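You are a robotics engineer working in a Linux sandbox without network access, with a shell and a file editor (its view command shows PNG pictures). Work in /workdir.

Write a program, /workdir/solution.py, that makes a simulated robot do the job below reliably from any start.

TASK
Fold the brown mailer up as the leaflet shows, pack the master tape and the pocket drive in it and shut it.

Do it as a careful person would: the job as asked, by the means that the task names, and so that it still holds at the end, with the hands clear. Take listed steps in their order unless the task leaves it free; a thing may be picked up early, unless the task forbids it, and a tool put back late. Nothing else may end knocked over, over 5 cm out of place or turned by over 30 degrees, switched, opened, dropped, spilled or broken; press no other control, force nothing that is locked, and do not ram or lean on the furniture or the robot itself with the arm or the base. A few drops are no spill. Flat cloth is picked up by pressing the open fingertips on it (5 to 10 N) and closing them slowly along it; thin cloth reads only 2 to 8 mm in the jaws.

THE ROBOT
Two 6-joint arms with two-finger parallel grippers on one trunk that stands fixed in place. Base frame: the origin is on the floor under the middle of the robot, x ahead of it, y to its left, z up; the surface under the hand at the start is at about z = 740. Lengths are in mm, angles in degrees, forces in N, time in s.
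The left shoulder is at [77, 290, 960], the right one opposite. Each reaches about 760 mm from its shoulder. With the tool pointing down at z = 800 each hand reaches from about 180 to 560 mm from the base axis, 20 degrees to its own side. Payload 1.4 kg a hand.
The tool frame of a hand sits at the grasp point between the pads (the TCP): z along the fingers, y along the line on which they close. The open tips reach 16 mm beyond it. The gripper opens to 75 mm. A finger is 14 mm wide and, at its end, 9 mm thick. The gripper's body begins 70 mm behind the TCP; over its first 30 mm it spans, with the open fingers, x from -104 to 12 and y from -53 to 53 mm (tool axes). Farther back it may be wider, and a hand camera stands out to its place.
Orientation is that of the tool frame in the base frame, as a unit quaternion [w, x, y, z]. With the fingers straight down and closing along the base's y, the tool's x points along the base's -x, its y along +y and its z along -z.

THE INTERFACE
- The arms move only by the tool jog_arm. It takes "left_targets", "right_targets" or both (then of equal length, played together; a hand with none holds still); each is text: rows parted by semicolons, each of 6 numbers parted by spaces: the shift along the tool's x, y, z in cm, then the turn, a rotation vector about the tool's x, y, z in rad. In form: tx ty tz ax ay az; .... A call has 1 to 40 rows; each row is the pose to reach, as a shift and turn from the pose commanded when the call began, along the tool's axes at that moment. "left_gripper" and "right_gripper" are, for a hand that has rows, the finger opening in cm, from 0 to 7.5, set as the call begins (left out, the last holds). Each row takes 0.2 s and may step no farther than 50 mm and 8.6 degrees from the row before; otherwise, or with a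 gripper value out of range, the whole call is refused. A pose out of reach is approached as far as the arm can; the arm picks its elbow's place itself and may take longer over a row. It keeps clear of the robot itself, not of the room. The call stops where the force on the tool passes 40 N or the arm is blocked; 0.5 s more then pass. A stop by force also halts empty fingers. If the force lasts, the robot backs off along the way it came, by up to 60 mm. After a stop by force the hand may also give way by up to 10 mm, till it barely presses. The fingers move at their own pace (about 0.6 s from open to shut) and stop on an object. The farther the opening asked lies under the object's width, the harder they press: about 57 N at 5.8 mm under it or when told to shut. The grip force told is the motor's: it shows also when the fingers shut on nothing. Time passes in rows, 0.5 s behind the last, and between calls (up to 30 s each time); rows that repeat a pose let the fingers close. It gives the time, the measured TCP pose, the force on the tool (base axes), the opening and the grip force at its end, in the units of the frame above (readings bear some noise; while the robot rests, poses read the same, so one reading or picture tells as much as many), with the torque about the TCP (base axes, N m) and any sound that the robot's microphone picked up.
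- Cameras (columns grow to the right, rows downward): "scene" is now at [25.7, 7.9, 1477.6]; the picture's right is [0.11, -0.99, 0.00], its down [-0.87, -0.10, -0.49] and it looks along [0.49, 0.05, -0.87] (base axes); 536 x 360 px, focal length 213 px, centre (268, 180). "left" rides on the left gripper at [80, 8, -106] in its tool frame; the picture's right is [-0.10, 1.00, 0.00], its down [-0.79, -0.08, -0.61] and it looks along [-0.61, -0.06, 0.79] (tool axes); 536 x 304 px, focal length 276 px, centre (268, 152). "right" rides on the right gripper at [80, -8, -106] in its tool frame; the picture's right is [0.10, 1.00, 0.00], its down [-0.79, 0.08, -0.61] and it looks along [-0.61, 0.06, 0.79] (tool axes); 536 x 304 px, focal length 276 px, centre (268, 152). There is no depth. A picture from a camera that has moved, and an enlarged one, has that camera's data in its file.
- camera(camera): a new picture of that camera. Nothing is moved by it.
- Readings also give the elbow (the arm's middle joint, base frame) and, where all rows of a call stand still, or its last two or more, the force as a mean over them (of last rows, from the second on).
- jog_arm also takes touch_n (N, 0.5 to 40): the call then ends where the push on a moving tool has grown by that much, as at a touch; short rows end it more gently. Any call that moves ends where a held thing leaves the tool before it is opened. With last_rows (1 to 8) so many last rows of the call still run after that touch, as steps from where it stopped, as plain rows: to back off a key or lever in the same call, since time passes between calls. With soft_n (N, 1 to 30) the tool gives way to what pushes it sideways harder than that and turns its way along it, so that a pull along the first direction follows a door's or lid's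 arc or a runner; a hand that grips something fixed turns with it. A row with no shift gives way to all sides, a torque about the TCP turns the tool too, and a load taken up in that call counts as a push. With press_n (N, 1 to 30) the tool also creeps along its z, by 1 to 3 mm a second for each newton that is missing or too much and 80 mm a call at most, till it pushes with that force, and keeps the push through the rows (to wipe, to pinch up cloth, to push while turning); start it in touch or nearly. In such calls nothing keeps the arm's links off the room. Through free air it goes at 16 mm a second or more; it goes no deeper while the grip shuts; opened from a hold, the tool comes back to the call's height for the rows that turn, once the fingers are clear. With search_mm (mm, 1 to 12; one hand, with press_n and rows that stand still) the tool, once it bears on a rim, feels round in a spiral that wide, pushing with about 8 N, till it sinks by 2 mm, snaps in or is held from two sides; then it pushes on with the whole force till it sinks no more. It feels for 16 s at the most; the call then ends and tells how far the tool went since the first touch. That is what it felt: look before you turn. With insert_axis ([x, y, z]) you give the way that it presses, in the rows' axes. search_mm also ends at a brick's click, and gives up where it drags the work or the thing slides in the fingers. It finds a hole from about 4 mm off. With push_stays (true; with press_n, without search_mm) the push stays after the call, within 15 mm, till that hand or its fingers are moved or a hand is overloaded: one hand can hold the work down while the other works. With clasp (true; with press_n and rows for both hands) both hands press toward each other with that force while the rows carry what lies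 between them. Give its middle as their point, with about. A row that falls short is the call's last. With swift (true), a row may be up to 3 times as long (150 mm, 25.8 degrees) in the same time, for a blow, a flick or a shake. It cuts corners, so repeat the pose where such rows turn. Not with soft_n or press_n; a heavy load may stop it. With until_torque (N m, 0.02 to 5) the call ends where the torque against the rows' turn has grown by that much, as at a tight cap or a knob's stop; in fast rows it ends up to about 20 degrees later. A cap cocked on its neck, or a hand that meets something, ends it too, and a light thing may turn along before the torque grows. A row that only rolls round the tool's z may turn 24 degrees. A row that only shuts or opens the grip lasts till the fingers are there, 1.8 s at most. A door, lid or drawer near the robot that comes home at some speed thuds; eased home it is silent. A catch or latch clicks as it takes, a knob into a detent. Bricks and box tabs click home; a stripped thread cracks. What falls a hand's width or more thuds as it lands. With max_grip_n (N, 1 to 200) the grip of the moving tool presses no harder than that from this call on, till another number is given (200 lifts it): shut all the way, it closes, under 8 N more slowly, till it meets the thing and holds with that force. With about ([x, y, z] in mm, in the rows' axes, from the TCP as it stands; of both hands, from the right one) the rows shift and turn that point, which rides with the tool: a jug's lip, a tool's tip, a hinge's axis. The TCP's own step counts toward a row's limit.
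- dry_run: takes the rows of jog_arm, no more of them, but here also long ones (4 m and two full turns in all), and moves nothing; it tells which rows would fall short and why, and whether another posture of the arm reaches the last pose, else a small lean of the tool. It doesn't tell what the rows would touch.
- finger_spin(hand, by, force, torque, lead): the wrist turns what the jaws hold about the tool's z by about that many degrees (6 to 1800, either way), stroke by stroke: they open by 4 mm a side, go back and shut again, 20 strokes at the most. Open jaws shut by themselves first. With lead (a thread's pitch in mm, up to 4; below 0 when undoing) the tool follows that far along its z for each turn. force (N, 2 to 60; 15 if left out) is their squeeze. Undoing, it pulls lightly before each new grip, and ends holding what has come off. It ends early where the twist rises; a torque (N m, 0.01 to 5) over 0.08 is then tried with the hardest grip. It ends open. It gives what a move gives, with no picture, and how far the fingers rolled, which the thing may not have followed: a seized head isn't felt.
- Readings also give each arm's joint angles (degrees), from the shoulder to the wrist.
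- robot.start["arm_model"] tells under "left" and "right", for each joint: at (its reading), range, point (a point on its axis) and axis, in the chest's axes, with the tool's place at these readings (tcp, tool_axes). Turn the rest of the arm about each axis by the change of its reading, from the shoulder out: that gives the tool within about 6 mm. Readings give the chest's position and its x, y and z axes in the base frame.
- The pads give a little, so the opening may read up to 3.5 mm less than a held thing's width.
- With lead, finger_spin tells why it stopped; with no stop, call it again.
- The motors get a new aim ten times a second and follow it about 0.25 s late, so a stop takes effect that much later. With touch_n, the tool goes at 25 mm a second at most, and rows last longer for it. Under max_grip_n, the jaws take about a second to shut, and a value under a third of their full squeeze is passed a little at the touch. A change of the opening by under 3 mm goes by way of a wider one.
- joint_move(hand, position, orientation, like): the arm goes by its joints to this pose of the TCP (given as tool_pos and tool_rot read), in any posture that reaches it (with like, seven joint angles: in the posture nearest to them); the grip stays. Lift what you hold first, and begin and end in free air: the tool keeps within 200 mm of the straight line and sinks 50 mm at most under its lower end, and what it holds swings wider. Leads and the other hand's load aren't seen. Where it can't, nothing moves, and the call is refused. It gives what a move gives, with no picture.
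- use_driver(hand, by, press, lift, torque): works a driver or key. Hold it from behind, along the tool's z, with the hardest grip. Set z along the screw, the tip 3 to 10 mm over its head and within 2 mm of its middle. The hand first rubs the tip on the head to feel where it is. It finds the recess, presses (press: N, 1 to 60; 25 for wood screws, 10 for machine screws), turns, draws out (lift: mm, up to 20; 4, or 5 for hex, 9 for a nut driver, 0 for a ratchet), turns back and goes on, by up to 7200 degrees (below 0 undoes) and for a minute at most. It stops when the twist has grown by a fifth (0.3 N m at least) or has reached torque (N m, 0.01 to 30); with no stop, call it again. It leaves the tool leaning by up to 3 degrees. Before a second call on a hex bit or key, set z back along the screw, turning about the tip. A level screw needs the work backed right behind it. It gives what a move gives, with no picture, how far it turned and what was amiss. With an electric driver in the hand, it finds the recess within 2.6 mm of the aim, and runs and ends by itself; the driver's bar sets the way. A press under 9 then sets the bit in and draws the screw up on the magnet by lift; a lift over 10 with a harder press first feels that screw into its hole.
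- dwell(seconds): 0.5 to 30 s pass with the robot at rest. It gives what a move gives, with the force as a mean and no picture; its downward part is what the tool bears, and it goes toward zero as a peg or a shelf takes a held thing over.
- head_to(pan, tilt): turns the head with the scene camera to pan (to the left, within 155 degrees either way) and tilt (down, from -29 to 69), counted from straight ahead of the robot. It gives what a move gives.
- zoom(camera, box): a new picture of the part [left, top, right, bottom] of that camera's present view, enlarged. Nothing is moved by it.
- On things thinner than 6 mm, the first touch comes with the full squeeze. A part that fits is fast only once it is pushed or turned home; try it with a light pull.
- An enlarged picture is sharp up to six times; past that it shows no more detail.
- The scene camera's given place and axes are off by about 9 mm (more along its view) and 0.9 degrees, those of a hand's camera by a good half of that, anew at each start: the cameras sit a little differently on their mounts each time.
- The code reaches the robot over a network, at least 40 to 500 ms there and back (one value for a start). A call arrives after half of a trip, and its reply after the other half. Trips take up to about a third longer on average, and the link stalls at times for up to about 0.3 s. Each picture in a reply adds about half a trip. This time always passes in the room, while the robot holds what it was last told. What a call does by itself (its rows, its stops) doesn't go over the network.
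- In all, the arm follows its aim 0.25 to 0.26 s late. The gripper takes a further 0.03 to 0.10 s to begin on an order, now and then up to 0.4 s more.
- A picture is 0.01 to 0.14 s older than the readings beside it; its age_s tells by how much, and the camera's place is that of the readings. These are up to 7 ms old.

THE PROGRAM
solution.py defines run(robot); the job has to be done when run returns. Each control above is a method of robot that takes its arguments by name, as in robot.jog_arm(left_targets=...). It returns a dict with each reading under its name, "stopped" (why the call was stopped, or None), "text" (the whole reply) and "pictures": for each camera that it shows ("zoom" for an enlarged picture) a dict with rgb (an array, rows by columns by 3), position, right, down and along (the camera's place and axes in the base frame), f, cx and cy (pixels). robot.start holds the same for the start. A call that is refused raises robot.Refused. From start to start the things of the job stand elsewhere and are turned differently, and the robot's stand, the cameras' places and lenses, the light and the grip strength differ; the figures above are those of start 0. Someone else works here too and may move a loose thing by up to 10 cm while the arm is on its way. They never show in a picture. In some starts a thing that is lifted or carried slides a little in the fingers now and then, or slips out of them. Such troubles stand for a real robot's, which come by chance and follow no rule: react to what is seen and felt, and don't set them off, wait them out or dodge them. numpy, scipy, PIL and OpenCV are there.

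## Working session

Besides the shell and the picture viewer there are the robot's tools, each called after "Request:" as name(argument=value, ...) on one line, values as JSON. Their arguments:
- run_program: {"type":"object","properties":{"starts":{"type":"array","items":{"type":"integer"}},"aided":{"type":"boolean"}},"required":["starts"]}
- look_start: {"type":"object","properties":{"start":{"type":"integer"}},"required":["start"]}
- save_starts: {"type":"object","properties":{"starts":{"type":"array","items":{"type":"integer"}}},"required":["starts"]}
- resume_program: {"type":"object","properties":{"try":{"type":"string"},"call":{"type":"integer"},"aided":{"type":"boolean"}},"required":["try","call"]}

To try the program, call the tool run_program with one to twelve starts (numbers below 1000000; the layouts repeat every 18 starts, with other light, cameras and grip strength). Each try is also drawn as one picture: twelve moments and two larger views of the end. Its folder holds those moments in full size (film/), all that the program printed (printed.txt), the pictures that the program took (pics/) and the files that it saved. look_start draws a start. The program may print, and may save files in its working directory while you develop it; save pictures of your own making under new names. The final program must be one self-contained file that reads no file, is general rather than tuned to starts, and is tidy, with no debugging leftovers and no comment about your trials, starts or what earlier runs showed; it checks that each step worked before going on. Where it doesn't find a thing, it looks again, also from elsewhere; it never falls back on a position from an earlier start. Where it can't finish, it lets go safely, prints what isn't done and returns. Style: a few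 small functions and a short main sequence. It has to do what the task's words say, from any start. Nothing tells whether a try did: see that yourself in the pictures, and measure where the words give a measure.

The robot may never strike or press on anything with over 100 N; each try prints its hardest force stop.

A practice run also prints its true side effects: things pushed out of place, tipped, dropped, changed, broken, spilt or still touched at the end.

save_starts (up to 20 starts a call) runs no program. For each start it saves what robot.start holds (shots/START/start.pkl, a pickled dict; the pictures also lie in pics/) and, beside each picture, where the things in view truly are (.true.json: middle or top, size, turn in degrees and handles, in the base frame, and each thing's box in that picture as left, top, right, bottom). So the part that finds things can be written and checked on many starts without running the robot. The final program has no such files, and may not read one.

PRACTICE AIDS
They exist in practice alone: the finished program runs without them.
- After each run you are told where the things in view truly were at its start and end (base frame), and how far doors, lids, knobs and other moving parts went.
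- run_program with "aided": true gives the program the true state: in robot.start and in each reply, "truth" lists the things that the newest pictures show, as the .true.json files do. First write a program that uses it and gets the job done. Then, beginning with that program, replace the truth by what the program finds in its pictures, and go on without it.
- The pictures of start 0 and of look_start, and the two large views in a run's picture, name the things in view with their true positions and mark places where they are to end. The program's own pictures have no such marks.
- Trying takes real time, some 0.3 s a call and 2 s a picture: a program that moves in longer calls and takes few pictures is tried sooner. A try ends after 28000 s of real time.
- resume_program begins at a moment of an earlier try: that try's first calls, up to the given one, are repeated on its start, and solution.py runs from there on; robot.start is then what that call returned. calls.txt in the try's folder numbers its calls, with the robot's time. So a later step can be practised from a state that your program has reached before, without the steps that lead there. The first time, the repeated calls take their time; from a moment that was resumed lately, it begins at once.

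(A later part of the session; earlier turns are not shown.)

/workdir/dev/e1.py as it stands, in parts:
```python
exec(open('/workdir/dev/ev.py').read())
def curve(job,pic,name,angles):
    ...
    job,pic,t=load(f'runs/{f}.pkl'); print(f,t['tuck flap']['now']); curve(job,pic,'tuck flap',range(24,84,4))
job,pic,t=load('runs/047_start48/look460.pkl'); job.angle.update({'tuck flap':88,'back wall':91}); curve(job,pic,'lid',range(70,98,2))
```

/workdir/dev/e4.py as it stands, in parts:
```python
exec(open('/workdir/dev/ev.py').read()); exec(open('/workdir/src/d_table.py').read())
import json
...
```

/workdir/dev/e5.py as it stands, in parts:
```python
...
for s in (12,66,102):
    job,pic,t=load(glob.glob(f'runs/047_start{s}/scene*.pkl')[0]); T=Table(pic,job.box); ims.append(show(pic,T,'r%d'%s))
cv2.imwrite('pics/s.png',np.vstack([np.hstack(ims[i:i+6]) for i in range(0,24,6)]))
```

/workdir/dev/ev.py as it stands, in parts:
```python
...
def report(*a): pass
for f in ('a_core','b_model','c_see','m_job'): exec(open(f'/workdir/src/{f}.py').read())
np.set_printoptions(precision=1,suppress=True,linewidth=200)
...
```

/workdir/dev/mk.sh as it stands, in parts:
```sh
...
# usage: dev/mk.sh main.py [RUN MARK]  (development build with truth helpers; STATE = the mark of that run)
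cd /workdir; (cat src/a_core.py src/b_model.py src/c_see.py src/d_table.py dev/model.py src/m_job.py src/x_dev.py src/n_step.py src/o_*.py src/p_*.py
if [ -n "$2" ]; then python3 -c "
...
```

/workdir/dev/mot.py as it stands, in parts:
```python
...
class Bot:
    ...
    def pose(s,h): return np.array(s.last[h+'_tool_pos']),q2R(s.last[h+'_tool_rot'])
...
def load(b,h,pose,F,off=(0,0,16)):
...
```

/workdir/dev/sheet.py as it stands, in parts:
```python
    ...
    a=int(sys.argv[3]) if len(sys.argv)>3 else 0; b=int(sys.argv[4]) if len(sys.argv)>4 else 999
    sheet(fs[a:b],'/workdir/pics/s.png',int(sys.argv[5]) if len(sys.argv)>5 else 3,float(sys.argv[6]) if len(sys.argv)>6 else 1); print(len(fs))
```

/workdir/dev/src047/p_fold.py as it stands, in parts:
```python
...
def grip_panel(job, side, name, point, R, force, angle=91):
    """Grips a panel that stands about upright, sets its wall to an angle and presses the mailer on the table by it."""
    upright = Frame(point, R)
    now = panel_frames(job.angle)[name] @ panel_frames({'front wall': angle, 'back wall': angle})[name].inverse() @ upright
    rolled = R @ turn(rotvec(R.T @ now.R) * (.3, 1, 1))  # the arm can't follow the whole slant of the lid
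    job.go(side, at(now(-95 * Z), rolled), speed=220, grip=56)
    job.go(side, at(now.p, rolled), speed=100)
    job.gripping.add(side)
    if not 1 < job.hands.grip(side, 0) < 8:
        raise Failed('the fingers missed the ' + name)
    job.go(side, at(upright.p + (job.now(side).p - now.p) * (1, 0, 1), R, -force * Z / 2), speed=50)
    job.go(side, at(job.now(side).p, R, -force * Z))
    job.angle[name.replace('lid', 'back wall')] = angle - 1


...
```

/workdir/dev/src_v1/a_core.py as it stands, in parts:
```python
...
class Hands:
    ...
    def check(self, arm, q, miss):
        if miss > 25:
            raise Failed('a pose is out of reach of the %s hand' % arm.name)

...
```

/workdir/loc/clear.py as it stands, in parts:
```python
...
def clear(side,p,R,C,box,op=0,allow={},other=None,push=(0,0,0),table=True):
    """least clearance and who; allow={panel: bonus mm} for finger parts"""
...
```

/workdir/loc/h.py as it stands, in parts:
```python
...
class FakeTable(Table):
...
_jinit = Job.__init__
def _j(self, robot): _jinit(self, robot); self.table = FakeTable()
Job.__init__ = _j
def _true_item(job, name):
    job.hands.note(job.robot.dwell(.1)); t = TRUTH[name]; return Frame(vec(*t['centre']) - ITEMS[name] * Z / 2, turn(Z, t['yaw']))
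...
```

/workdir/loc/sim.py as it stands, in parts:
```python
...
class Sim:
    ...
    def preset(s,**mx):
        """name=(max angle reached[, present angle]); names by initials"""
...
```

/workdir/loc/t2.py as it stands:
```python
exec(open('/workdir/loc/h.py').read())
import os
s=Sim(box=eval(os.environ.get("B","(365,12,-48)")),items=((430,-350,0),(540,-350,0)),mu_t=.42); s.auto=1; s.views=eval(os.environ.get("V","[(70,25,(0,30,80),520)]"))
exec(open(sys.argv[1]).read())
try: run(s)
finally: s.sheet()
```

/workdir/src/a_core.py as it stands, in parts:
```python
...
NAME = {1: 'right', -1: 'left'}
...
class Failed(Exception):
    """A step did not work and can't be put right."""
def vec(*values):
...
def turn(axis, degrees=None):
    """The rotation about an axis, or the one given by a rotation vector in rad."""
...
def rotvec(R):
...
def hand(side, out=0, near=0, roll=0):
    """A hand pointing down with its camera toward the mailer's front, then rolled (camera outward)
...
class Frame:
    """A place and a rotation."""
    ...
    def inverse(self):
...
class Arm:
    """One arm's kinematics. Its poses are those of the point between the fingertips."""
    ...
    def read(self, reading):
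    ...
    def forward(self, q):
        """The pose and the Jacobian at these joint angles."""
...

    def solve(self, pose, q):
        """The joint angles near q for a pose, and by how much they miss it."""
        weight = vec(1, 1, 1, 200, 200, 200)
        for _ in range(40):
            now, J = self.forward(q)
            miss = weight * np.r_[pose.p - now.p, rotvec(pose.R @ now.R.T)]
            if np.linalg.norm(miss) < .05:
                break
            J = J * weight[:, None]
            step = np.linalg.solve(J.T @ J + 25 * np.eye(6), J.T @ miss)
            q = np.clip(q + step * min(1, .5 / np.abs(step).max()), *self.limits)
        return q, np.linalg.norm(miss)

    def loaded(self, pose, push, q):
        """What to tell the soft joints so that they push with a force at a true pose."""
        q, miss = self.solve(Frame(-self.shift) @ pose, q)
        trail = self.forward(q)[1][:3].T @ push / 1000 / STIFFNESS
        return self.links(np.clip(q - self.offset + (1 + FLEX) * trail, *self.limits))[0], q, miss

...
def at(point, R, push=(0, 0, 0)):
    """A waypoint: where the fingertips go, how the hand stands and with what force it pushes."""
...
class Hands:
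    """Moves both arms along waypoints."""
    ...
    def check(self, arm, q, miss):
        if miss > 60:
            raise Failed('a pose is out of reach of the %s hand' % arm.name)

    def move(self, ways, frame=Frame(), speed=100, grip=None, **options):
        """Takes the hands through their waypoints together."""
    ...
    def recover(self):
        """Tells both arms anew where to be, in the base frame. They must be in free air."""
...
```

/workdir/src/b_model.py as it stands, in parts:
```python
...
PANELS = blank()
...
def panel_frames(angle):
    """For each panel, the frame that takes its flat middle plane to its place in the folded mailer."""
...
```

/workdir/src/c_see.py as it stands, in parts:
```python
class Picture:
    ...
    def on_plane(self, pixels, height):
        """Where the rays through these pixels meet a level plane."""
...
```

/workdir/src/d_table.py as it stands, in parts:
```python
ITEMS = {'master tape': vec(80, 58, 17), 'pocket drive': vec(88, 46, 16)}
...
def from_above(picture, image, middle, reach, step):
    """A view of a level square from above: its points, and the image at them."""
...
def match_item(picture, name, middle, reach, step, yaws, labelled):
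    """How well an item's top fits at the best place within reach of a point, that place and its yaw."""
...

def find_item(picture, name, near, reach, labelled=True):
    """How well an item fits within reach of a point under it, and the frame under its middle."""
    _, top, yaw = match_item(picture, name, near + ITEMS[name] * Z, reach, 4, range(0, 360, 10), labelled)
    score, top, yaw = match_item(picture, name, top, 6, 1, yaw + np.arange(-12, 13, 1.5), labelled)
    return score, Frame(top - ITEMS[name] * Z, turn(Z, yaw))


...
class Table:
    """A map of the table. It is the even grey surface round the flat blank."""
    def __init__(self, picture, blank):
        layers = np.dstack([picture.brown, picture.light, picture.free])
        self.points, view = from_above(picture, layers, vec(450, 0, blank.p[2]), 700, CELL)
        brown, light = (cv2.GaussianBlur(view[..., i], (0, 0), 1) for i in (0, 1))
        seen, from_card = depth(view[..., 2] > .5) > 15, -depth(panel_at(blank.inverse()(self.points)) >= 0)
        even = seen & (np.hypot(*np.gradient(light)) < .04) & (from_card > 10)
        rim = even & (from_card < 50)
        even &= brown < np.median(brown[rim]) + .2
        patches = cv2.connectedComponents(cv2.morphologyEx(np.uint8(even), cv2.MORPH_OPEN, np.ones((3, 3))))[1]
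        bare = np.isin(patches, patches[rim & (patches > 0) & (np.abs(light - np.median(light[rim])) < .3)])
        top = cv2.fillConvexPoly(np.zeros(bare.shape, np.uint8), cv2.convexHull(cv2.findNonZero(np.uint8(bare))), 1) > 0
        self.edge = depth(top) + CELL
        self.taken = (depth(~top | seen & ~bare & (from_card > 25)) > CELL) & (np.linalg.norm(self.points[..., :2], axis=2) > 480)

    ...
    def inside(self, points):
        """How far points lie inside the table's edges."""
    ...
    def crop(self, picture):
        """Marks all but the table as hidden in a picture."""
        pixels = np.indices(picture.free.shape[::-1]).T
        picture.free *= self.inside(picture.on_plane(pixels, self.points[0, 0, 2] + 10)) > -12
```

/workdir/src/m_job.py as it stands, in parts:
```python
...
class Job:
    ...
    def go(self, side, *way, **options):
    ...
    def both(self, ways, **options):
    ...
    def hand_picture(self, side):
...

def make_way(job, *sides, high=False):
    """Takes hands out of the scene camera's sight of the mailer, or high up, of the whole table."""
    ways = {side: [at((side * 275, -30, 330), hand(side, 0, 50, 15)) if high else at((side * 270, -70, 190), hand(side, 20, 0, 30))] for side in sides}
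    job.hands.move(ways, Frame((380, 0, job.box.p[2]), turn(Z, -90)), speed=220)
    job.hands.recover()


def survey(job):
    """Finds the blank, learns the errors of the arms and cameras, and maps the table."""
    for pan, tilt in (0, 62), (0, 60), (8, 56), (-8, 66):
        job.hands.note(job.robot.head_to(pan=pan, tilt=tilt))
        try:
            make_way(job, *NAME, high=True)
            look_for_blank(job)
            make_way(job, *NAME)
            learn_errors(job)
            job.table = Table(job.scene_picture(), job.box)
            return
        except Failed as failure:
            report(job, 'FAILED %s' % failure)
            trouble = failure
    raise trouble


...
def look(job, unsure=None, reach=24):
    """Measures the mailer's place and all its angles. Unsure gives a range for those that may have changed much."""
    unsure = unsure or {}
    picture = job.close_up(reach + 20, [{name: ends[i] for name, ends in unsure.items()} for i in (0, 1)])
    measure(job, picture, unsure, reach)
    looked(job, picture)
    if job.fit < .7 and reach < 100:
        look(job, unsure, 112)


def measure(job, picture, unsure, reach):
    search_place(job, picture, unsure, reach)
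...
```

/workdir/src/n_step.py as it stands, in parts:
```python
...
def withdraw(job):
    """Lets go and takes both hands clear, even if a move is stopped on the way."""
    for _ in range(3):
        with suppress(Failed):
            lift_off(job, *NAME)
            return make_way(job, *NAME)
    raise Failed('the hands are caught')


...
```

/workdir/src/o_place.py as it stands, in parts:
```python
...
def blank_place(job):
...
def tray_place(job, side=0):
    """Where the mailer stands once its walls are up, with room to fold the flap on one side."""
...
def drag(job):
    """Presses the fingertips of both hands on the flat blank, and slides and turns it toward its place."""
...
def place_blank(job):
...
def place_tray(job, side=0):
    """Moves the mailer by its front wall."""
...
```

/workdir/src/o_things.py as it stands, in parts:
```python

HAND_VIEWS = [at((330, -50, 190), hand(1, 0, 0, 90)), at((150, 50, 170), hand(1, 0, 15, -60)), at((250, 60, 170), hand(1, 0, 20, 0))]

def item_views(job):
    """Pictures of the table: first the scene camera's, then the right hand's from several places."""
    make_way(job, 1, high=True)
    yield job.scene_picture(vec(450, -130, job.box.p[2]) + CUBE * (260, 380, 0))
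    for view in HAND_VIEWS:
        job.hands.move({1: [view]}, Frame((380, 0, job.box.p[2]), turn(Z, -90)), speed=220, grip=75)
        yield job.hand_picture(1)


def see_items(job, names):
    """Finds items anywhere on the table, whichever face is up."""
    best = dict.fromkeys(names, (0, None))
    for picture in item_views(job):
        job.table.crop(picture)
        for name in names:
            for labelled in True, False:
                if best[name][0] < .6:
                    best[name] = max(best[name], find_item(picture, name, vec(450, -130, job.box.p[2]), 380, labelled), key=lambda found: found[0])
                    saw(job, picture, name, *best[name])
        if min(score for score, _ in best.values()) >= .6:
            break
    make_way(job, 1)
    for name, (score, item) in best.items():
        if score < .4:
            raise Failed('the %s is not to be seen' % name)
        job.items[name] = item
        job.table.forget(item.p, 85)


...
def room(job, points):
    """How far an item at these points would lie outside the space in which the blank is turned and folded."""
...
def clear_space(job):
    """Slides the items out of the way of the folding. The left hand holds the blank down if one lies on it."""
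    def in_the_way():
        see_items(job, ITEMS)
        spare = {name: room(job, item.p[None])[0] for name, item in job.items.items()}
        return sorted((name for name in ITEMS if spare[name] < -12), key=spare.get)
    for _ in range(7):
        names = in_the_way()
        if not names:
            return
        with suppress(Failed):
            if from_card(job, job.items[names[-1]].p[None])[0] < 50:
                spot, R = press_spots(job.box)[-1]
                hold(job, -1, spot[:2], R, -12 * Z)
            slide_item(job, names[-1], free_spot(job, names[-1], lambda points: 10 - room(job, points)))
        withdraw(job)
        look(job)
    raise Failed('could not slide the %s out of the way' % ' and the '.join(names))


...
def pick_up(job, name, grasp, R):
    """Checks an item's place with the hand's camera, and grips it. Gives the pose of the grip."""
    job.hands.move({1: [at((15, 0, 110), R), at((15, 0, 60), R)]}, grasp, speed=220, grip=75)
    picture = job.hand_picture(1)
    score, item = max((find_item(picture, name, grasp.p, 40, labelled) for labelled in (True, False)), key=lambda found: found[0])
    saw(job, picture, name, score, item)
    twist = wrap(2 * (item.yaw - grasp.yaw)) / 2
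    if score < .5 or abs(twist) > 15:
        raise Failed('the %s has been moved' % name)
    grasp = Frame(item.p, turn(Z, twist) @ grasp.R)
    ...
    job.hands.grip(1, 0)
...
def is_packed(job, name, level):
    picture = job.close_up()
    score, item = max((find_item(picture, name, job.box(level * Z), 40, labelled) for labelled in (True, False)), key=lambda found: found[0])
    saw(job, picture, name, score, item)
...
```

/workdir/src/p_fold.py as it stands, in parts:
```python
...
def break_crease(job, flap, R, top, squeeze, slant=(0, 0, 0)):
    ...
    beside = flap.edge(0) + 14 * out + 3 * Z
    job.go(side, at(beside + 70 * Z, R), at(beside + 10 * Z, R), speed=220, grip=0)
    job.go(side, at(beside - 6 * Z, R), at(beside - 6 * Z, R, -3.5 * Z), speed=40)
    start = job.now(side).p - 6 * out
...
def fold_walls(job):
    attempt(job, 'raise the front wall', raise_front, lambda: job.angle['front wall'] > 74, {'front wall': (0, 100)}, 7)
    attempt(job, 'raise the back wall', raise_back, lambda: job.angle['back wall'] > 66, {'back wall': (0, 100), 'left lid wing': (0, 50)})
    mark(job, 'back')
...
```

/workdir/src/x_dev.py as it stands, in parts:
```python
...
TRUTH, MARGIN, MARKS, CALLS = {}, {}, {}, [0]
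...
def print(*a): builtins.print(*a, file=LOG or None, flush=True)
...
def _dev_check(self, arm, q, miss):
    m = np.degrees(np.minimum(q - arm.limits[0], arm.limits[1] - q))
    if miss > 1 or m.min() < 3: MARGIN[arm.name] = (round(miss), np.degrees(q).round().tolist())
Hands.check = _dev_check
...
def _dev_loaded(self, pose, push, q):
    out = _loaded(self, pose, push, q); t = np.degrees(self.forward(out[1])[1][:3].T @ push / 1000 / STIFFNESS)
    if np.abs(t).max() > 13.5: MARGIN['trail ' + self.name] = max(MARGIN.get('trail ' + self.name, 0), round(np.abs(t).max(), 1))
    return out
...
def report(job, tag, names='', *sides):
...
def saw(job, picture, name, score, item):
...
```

View /workdir/runs/048_start16/film.png

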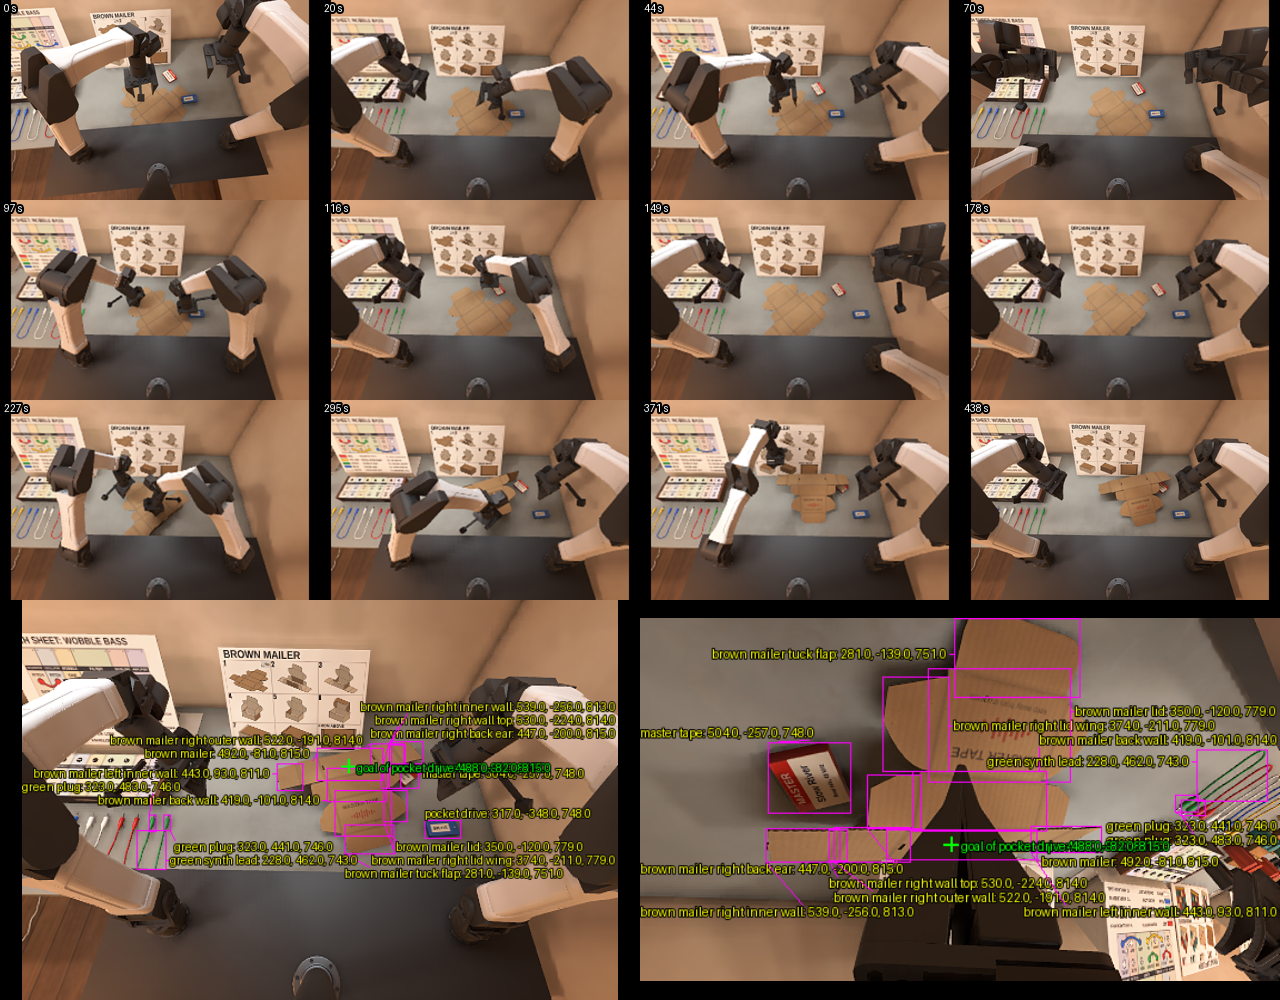

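```bash
cd /workdir; python3 - <<'E'
s=open('src/a_core.py').read()
old=s[s.index('    def solve(self'):s.index('    def loaded(self')]
new='''    def solve(self, pose, q):
        """The joint angles near q for a pose, and by how much they miss it. At a joint's limit the hand's rotation gives way first."""
        weight = vec(1, 1, 1, 40, 40, 40)
        for _ in range(40):
            now, J = self.forward(q)
            miss, J = weight * np.r_[pose.p - now.p, rotvec(pose.R @ now.R.T)], J * weight[:, None]
            for _ in range(2):
                step = np.linalg.solve(J.T @ J + (4 + 20 * np.linalg.norm(miss)) * np.eye(6), J.T @ miss)
                J = J * ~((q <= self.limits[0]) & (step < 0) | (q >= self.limits[1]) & (step > 0))
            q = np.clip(q + step, *self.limits)
            if np.abs(step).max() < 1e-4:
                break
        return q, np.linalg.norm(miss)

'''
s=s.replace(old,new).replace("if miss > 60:","if miss > 25:")
open('src/a_core.py','w').write(s)
s=open('src/x_dev.py').read()
s=s.replace("if miss > 1 or m.min() < 3: MARGIN[arm.name] = (round(miss), np.degrees(q).round().tolist())","if miss > 1 and miss >= MARGIN.get(arm.name, (0,))[0]: MARGIN[arm.name] = (round(miss), np.degrees(q).round().astype(int).tolist())\n    if miss > 25: raise Failed('a pose is out of reach of the %s hand' % arm.name)")
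s=s.replace("MARGIN['trail ' + self.name] = max(MARGIN.get('trail ' + self.name, 0), round(np.abs(t).max(), 1))","MARGIN['trail ' + self.name] = max(MARGIN.get('trail ' + self.name, 0), round(float(np.abs(t).max()), 1))")
open('src/x_dev.py','w').write(s)
s=open('loc/h.py').read()
s=s.replace("def _j(self, robot): _jinit(self, robot); self.table = FakeTable()","""def _j(self, robot):
    _jinit(self, robot); self.table = FakeTable()
    if 'T' in os.environ: vars(self.table).update(pickle.load(open('/workdir/runs/048_start%s/table.pkl' % os.environ['T'], 'rb')))""")
open('loc/h.py','w').write(s)
E
cat > loc/a6.py <<'E'
def main(job):
    make_way(job, *NAME)
    place_blank(job)
E
T=3 B="(311,96,54)" timeout 300 python3 loc/t2.py loc/a6.py 2>&1 | cut -c1-300; grep -rh "joints allow" runs/0[0-4]*/printed.txt 2>/dev/null | sort | uniq -c | sort -rn | head -3 | cut -c1-400
```

```text
look      #1 fit 1.00 box [311.  96. 740.] 54.0 err [0. 0.] 0.0 tilt 0 
dragged   #7 t=13 box [317   5 742] 16/0  R [ -2.6 -89.7   7.5] F [-1.9 -2.9 -4. ] op -0.0 L [124.   61.9   7.4] F [ 0.3 -2.  -5.7] op -0.0 NEAR L.f|rbe L.f|row R.f|fw
look      #10 fit 1.00 box [316.9   4.9 740. ] 15.4 err [0. 0.] 0.0 tilt 0 
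dragged   #13 t=25 box [310 -16 742] -28/0  R [ 78.5 -76.7   7.5] F [-1.  -3.  -4.6] op -0.0 L [ 73.3 180.9   7.3] F [ 1.7 -1.  -5.7] op -0.0 NEAR L.f|l L.f|rbe L.f|rlw L.f|row R.f|fw R.f|rfe
look      #16 fit 1.00 box [310.  -15.7 740. ] -28.0 err [0. 0.] 0.0 tilt 0 
dragged   #19 t=37 box [461   6 742] -51/0  R [ 47.1 -73.9   7.3] F [ 0.8  2.6 -6.3] op -0.0 L [-61.9 158.2   7.3] F [ 1.2  1.5 -5.4] op -0.0 NEAR L.f|l L.f|llw L.f|rlw R.f|fw R.f|rfe
look      #22 fit 1.00 box [460.6   5.8 740. ] -50.8 err [0. 0.] 0.0 tilt 0 
DONE
      1 {'stopped': '', 'text': '', 'time_s': '', 'left_tool_pos': '', 'left_tool_rot': '', 'left_contact_force': '', 'left_wrist_torque': '', 'left_opening': '', 'left_grasp_force': '', 'left_joint angles': '', 'left_elbow': '', 'right_tool_pos': '', 'right_tool_rot': '', 'right_contact_force': '', 'right_wrist_torque': '', 'right_opening': '', 'right_grasp_force': '', 'right_joint angles': '', '
      1 right joints allow a turn about the tool's z of: [70.0, -160.0]
      1 right joints allow a turn about the tool's z of: [20.0, 0.0]
```

```bash
cd /workdir; cat > dev/tb.py <<'E'
exec(open('/workdir/dev/ev.py').read())
for f in ('d_table','n_step','o_place','o_things'): exec(open(f'/workdir/src/{f}.py').read())
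run=sys.argv[1]; ims=[]
for s in sys.argv[2:]:
    d=f'/workdir/runs/{run}_start{s}/'
    job,pic,truth=load(glob.glob(d+'scene*.pkl')[0]); job.table=Table(pic,job.box); T=job.table
    pts,v=from_above(pic,pic.rgb,vec(450,0,740),450,2); im=np.uint8(v[...,::-1]*1.2).copy()
    e=T.inside(pts); c=T.clear(pts); im[np.abs(e)<2]=(0,255,0); im[np.abs(c)<2]=(0,0,255)
    def dr(box,angle,col):
        for n,f in panel_frames(angle).items():
            P=box(f(np.insert(PANELS[n][3],2,0,axis=1))); cv2.polylines(im,[np.int32((P[:,:2]-pts[0,0,:2])/2)],True,col,1)
    dr(blank_place(job),{},(255,0,0)); dr(tray_place(job,1),{'front wall':90,'back wall':66},(255,255,0))
    print(s,blank_place(job).p,blank_place(job).yaw,tray_place(job).p,tray_place(job,1).p,tray_place(job,-1).p)
    im=np.ascontiguousarray(np.transpose(im,(1,0,2))[::-1,::-1]); cv2.putText(im,s,(5,20),0,.7,(255,255,255),2); ims.append(im)
while len(ims)%3: ims.append(0*ims[0])
cv2.imwrite('/workdir/pics/s.png',np.vstack([np.hstack(ims[i:i+3]) for i in range(0,len(ims),3)]))
E
mkdir -p pics; python3 dev/tb.py 048 1 3 15 16 4 0
```

```text
1 [317.1 -30.7 740.7] -47.0 [386.   25.  740.7] [386.   25.  740.7] [386.   25.  740.7]
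3 [452.1   4.3 741. ] -47.0 [381.  25. 741.] [396.  60. 741.] [381.  25. 741.]
15 [387.1  64.3 740.3] -47.0 [381.   25.  740.3] [441.   80.  740.3] [381.   25.  740.3]
16 [327.1  69.3 740.7] -47.0 [351.   35.  740.7] [351.   35.  740.7] [351.   35.  740.7]
4 [347.1   9.3 740.9] -47.0 [386.   25.  740.9] [386.   25.  740.9] [386.   25.  740.9]
0 [367.1  49.3 740.8] -47.0 [386.   25.  740.8] [386.   25.  740.8] [386.   25.  740.8]
```

View /workdir/pics/s.png

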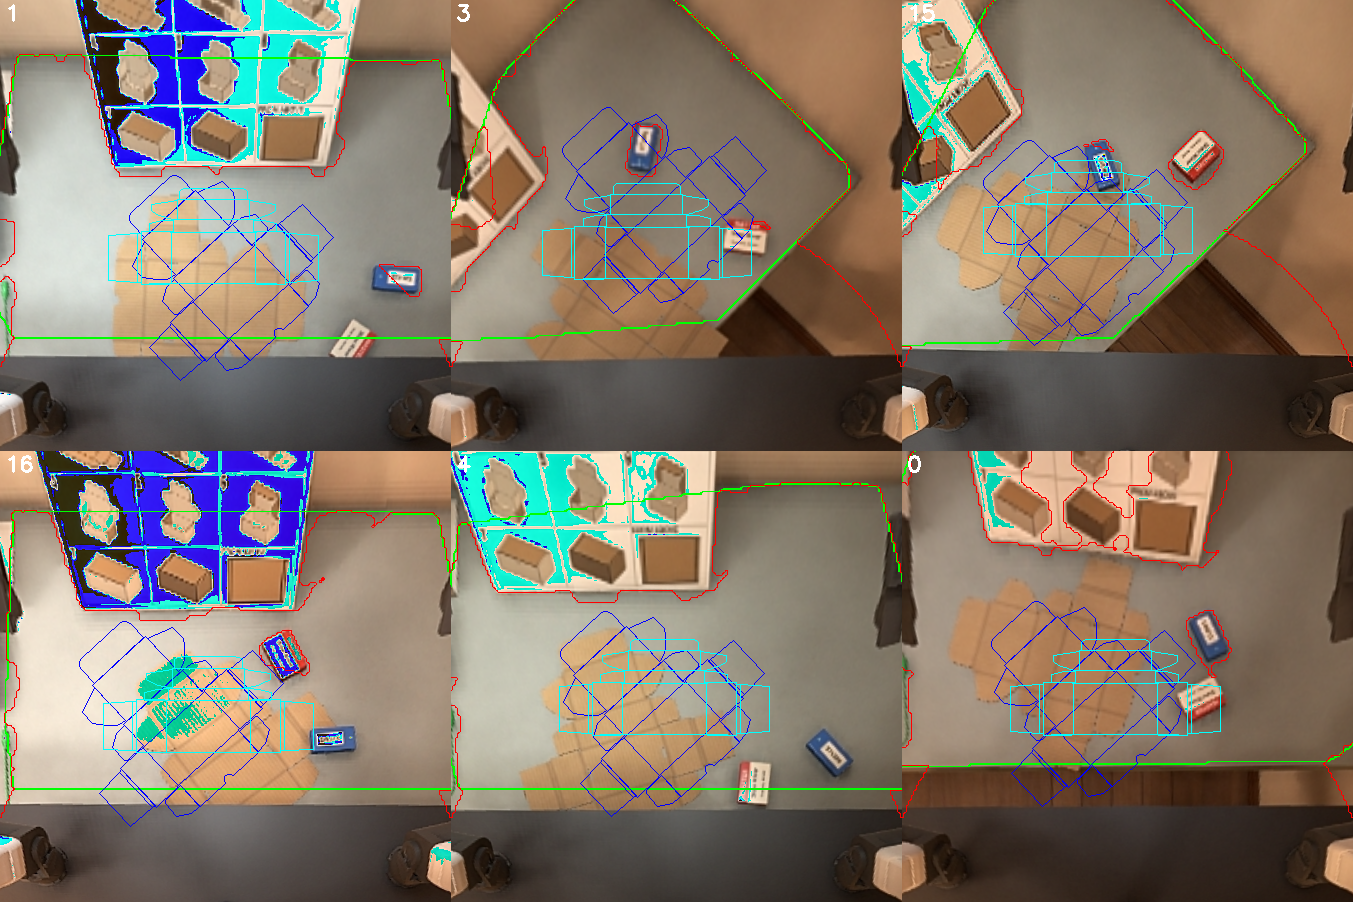

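```bash
cd /workdir; python3 - <<'E'
exec(open('/workdir/dev/ev.py').read())
ims=[]
for n in (36,38,40,42):
    job,pic,truth=load(f'runs/048_start1/item{n:03d}.pkl')
    im=np.uint8(pic.rgb[...,::-1]*(.6+.4*pic.free[...,None])); ims.append(cv2.copyMakeBorder(im,0,360-im.shape[0],0,0,0))
cv2.imwrite('pics/s.png',np.vstack([np.hstack(ims[:2]),np.hstack(ims[2:])]))
E
```

```text
(no output)
```

View /workdir/pics/s.png

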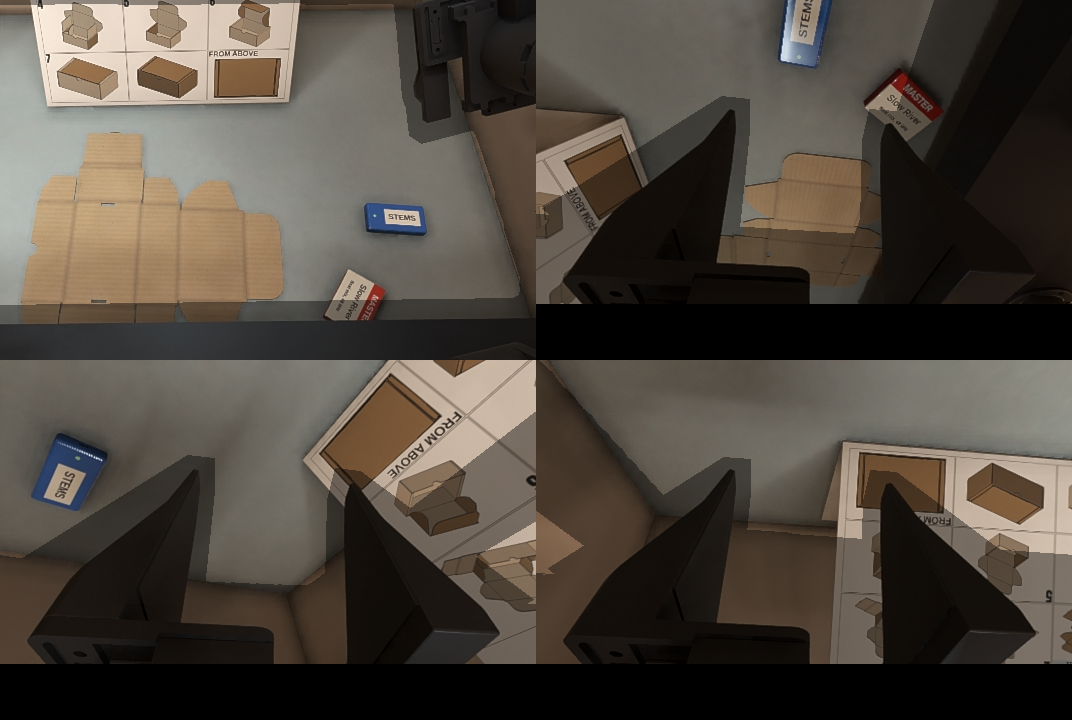

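```bash
cd /workdir; python3 - <<'E'
s=open('src/d_table.py').read()
s=s.replace("cv2.convexHull(cv2.findNonZero(np.uint8(bare))), 1) > 0","cv2.convexHull(cv2.findNonZero(np.uint8(bare | (from_card < 0)))), 1) > 0")
s=s.replace('''        """Marks all but the table as hidden in a picture."""
        pixels = np.indices(picture.free.shape[::-1]).T
        picture.free *= self.inside(picture.on_plane(pixels, self.points[0, 0, 2] + 10)) > -12''','''        """Marks all but the table as hidden in a picture. The table may go on under the robot's shoulders."""
        points = picture.on_plane(np.indices(picture.free.shape[::-1]).T, self.points[0, 0, 2] + 10)
        picture.free *= self.inside(np.maximum(points, (250, -np.inf, 0))) > -12''')
s=s.replace('''def find_item(picture, name, near, reach, labelled=True):
    """How well an item fits within reach of a point under it, and the frame under its middle."""
    _, top, yaw = match_item(picture, name, near + ITEMS[name] * Z, reach, 4, range(0, 360, 10), labelled)
    score, top, yaw = match_item(picture, name, top, 6, 1, yaw + np.arange(-12, 13, 1.5), labelled)
    return score, Frame(top - ITEMS[name] * Z, turn(Z, yaw))
''','''def find_item(picture, name, near, reach):
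    """How well an item fits within reach of a point under it, whichever face is up, and the frame under its middle."""
    best = (-1, None)
    for labelled, trust in (True, 1), (False, .8):
        if best[0] < .6:
            _, top, yaw = match_item(picture, name, near + ITEMS[name] * Z, reach, 4, range(0, 360, 10), labelled)
            score, top, yaw = match_item(picture, name, top, 6, 1, yaw + np.arange(-12, 13, 1.5), labelled)
            if trust * score > best[0]:
                best = trust * score, Frame(top - ITEMS[name] * Z, turn(Z, yaw))
    return best
''')
open('src/d_table.py','w').write(s)

s=open('src/o_things.py').read()
s=s.replace("HAND_VIEWS = [at((330, -50, 190), hand(1, 0, 0, 90)), at((150, 50, 170), hand(1, 0, 15, -60)), at((250, 60, 170), hand(1, 0, 20, 0))]",
 "HAND_VIEWS = [at((260, -90, 190), hand(1, 0, -25)), at((360, 10, 190), hand(1, 0, 0, 90)), at((240, 30, 190), hand(1, 0, 0, 90))]")
s=s.replace("speed=220, grip=75)\n        yield job.hand_picture(1)","speed=220, grip=0)\n        yield job.hand_picture(1)")
s=s.replace('''            for labelled in True, False:
                if best[name][0] < .6:
                    best[name] = max(best[name], find_item(picture, name, vec(450, -130, job.box.p[2]), 380, labelled), key=lambda found: found[0])
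                    saw(job, picture, name, *best[name])
''','''            if best[name][0] < .6:
                best[name] = max(best[name], find_item(picture, name, vec(450, -130, job.box.p[2]), 380), key=lambda found: found[0])
                saw(job, picture, name, *best[name])
''')
s=s.replace('"""Finds items anywhere on the table, whichever face is up."""','"""Finds items anywhere on the table."""')
s=s.replace("score, item = max((find_item(picture, name, grasp.p, 40, labelled) for labelled in (True, False)), key=lambda found: found[0])","score, item = find_item(picture, name, grasp.p, 40)")
s=s.replace("score, item = max((find_item(picture, name, job.box(level * Z), 40, labelled) for labelled in (True, False)), key=lambda found: found[0])","score, item = find_item(picture, name, job.box(level * Z), 40)")
s=s.replace('''        with suppress(Failed):
            if from_card''','''        try:
            if from_card''').replace('''lambda points: 10 - room(job, points)))
''','''lambda points: 10 - room(job, points)))
        except Failed as trouble:
            report(job, 'FAILED %s' % trouble, '', 1, -1)
''')
open('src/o_things.py','w').write(s)

s=open('src/m_job.py').read()
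old=s[s.index('def make_way'):s.index('def survey')]
new='''def round_lid(job, side, goal):
    """The way to a pose: over the top, if the lid stands in between."""
    now = job.now(side)
    between = job.angle['back wall'] > 30 and min(now.p[1], goal.p[1]) < 0 and max(now.p[1], goal.p[1]) > 90 and min(now.p[2], goal.p[2]) < 240
    return [at((*pose.p[:2], 245), pose.R) for pose in (now, goal) if between] + [at(goal.p, goal.R)]


def make_way(job, *sides, high=False):
    """Takes hands out of the scene camera's sight of the mailer, or high up, of the whole table."""
    stand = job.box.inverse() @ Frame((380, 0, job.box.p[2]), turn(Z, -90))
    goals = {side: Frame((side * 275, -30, 330), hand(side, 0, 50, 15)) if high else Frame((side * 270, -70, 190), hand(side, 20, 0, 30)) for side in sides}
    job.both({side: round_lid(job, side, stand @ goal) for side, goal in goals.items()}, speed=220)
    job.hands.recover()


'''
s=s.replace(old,new)
s=s.replace('''    if job.fit < .7 and reach < 100:
        look(job, unsure, 112)
''','''    if job.fit < .7 and reach < 100:
        look(job, unsure, 112)
    elif job.fit < .55:
        raise Failed('the mailer is not to be made out')
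''')
open('src/m_job.py','w').write(s)
s=open('src/n_step.py').read()
s=s.replace("job.go(side, at(now(-95 * Z), rolled), speed=220, grip=56)","job.go(side, *round_lid(job, side, Frame(now(-95 * Z), rolled)), speed=220, grip=56)")
open('src/n_step.py','w').write(s)
s=open('src/p_fold.py').read()
s=s.replace("job.angle['back wall'] > 66","job.angle['back wall'] > 62")
open('src/p_fold.py','w').write(s)
E
cat > loc/a6.py <<'E'
src=open('/workdir/dev/src047/a_core.py').read(); import textwrap
exec(textwrap.dedent(src[src.index('    def solve(self'):src.index('    def loaded(self')])); Arm.solve=solve
Hands.check=lambda self,arm,q,miss: miss>5 and print('miss',arm.name,miss,np.degrees(q))
def main(job):
    make_way(job, *NAME)
    drag(job)
E
T=3 B="(303.7,94,54.8)" timeout 300 python3 loc/t2.py loc/a6.py 2>&1 | cut -c1-300 | tail -5
cat > loc/a7.py <<'E'
def main(job):
    job.robot.preset(fw=145, bw=145); look(job)
    make_way(job, *NAME, high=True); report(job, 'high', '', 1, -1)
    for view in HAND_VIEWS:
        job.hands.move({1: [view]}, Frame((380, 0, job.box.p[2]), turn(Z, -90)), speed=220, grip=0); report(job, 'view', '', 1)
    make_way(job, *NAME); report(job, 'low', '', 1, -1)
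    place_tray(job)
E
T=16 B="(306,0,-46)" timeout 300 python3 loc/t2.py loc/a7.py 2>&1 | cut -c1-300; python3 dev/tb.py 048 1 3 15 16 4 0
```

```text
look      #1 fit 1.00 box [303.7  94.  740. ] 54.8 err [0. 0.] 0.0 tilt 0 
dragged   #7 t=13 box [319   1 742] 15/0  R [ -1.8 -89.9   7.5] F [-1.8 -3.1 -3.9] op -0.0 L [124.7  61.    7.4] F [ 0.4 -1.9 -5.7] op -0.0 NEAR L.f|rbe L.f|row R.f|fw
DONE
look      #1 fit 1.00 box [306.   0. 740.] -46.0 err [0. 0.] 0.0 tilt 0 
look      #2 fit 1.00 box [306.  -0. 740.] -46.0 err [0. 0.] 0.0 tilt 0 fw=89(89) bw=89(89)
high      #5 t=6 box [306   0 742] -46/0  R [ 227.6 -158.7  329.8] F [0.  0.3 0. ] op 75.0 L [-166.5  221.9  329.8] F [0.3 0.1 0. ] op 75.0
view      #6 t=9 box [306   0 742] -46/0  R [ 175.9 -192.3  189.6] F [-0.4  0.2  0.4] op -0.0
view      #7 t=12 box [306   0 742] -46/0  R [ 316.3 -189.2  189.9] F [ 0.1  0.4 -0.3] op -0.0
view      #8 t=14 box [306   0 742] -46/0  R [248.4 -93.5 190.8] F [-0.5 -0.1  0.1] op -0.0
low       #9 t=16 box [306   0 742] -46/0  R [ 196.9 -184.7  189.7] F [-0.1  0.5  0.1] op -0.0 L [-191.1  189.8  189.8] F [-0.  -0.2  0.4] op 75.0
carried   #15 t=27 box [350  31 742] -90/0  L [-23.1 -52.3  39. ] F [-0.  -0.2  0.1] op 2.9 GUARD 1 Lcam/body NEAR L.camera|plate:16 L.f|fw L.f|plate
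look      #21 fit 1.00 box [350.1  31.4 740. ] -90.0 err [0. 0.] 0.0 tilt 0 fw=89(89) bw=79(79)
DONE
1 [317.1 -30.7 740.7] -47.0 [386.   25.  740.7] [386.   25.  740.7] [386.   25.  740.7]
3 [317.1  -0.7 741. ] -47.0 [381.  25. 741.] [381.  35. 741.] [381.  25. 741.]
15 [387.1  64.3 740.3] -47.0 [381.   25.  740.3] [441.   80.  740.3] [381.   25.  740.3]
16 [327.1  69.3 740.7] -47.0 [351.   35.  740.7] [351.   35.  740.7] [351.   35.  740.7]
4 [347.1   9.3 740.9] -47.0 [386.   25.  740.9] [386.   25.  740.9] [386.   25.  740.9]
0 [357.1  44.3 740.8] -47.0 [386.   25.  740.8] [386.   25.  740.8] [386.   25.  740.8]
```

```bash
cd /workdir; grep -h "short by" runs/04[0-8]*/log.txt runs/03*/log.txt 2>/dev/null | cut -c1-330 | sed 's/TEXT#[0-9]*//' | sort | uniq -c | sort -rn | head -30; grep -l "short by" runs/04[0-8]*/log.txt
```

```text
      5    left hand out of reach, approached as far as the arm can: row 10 (row 10: the arm would meet the robot's body; short by 4.0 mm and 0.0 degrees)
      5    left hand out of reach, approached as far as the arm can: row 1 (row 1: the arm would meet the robot's body; short by 4.0 mm and 0.0 degrees)
      4    left hand out of reach, approached as far as the arm can: row 1 (row 1: the arm would meet the robot's body; short by 3.0 mm and 0.0 degrees)
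      3    left hand out of reach, approached as far as the arm can: row 15 (row 15: the arm would meet the robot's body; short by 4.0 mm and 1.0 degrees)
      3    left hand out of reach, approached as far as the arm can: row 14 (row 14: the arm would meet the robot's body; short by 6.0 mm and 0.0 degrees)
      3    left hand out of reach, approached as far as the arm can: row 10 (row 10: the arm would meet the robot's body; short by 5.0 mm and 0.0 degrees)
      1    right hand out of reach, approached as far as the arm can: row 5 (row 5: the arm would meet the robot's body; short by 22.0 mm and 4.0 degrees)
      1    right hand out of reach, approached as far as the arm can: row 4 (row 4: the arm would meet the robot's body; short by 8.0 mm and 1.0 degrees)
      1    right hand out of reach, approached as far as the arm can: row 4 (row 4: the arm would meet the robot's body; short by 11.0 mm and 0.0 degrees)
      1    right hand out of reach, approached as far as the arm can: row 3 (row 3: the arm would meet the robot's body; short by 4.0 mm and 1.0 degrees)
      1    right hand out of reach, approached as far as the arm can: row 3 (row 3: the arm would meet the robot's body; short by 28.0 mm and 0.0 degrees)
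      1    right hand out of reach, approached as far as the arm can: row 3 (row 3: the arm would meet the robot's body; short by 13.0 mm and 2.0 degrees)
      1    right hand out of reach, approached as far as the arm can: row 2 (row 2: the arm would meet the robot's body; short by 34.0 mm and 0.0 degrees)
      1    right hand out of reach, approached as far as the arm can: row 2 (row 2: joint 4 at its end (1 is at the shoulder); short by 7.0 mm and 2.0 degrees)
      1    left hand out of reach, approached as far as the arm can: row 5 (row 5: joint 4 at its end (1 is at the shoulder); short by 11.0 mm and 0.0 degrees)
      1    left hand out of reach, approached as far as the arm can: row 4 (row 4: joint 4 at its end (1 is at the shoulder); short by 3.0 mm and 3.0 degrees)
      1    left hand out of reach, approached as far as the arm can: row 19 (row 19: the arm would meet the robot's body; short by 3.0 mm and 1.0 degrees)
      1    left hand out of reach, approached as far as the arm can: row 19 (row 19: the arm would meet the robot's body; short by 14.0 mm and 3.0 degrees)
      1    left hand out of reach, approached as far as the arm can: row 15 (row 15: the arm would meet the robot's body; short by 4.0 mm and 0.0 degrees)
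      1    left hand out of reach, approached as far as the arm can: row 14 (row 14: the arm would meet the robot's body; short by 5.0 mm and 0.0 degrees)
      1    left hand out of reach, approached as far as the arm can: row 12 (row 12: the arm would meet the other arm; short by 4.0 mm and 0.0 degrees)
      1    left hand out of reach, approached as far as the arm can: row 12 (row 12: the arm would meet the other arm; short by 13.0 mm and 1.0 degrees)
      1    left hand out of reach, approached as far as the arm can: row 11 (row 11: the arm would meet the other arm; short by 4.0 mm and 0.0 degrees)
      1    left hand out of reach, approached as far as the arm can: row 10 (row 10: the arm would meet the robot's body; short by 6.0 mm and 0.0 degrees)
      1    left hand out of reach, approached as far as the arm can: row 1 (row 1: the arm would meet the robot's body; short by 7.0 mm and 1.0 degrees)
      1    left hand out of reach, approached as far as the arm can: row 1 (row 1: the arm would meet the robot's body; short by 6.0 mm and 0.0 degrees)
      1    left hand out of reach, approached as far as the arm can: row 1 (row 1: the arm would meet the other arm; short by 3.0 mm and 0.0 degrees)
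runs/040_start12/log.txt
runs/040_start9/log.txt
runs/043_start12/log.txt
runs/043_start30/log.txt
runs/043_start48/log.txt
runs/046_start30/log.txt
runs/046_start48/log.txt
runs/046_start66/log.txt
runs/047_start12/log.txt
runs/047_start30/log.txt
runs/047_start48/log.txt
runs/047_start66/log.txt
runs/047_start84/log.txt
runs/048_start16/log.txt
runs/048_start2/log.txt
runs/048_start3/log.txt
runs/048_start4/log.txt
```

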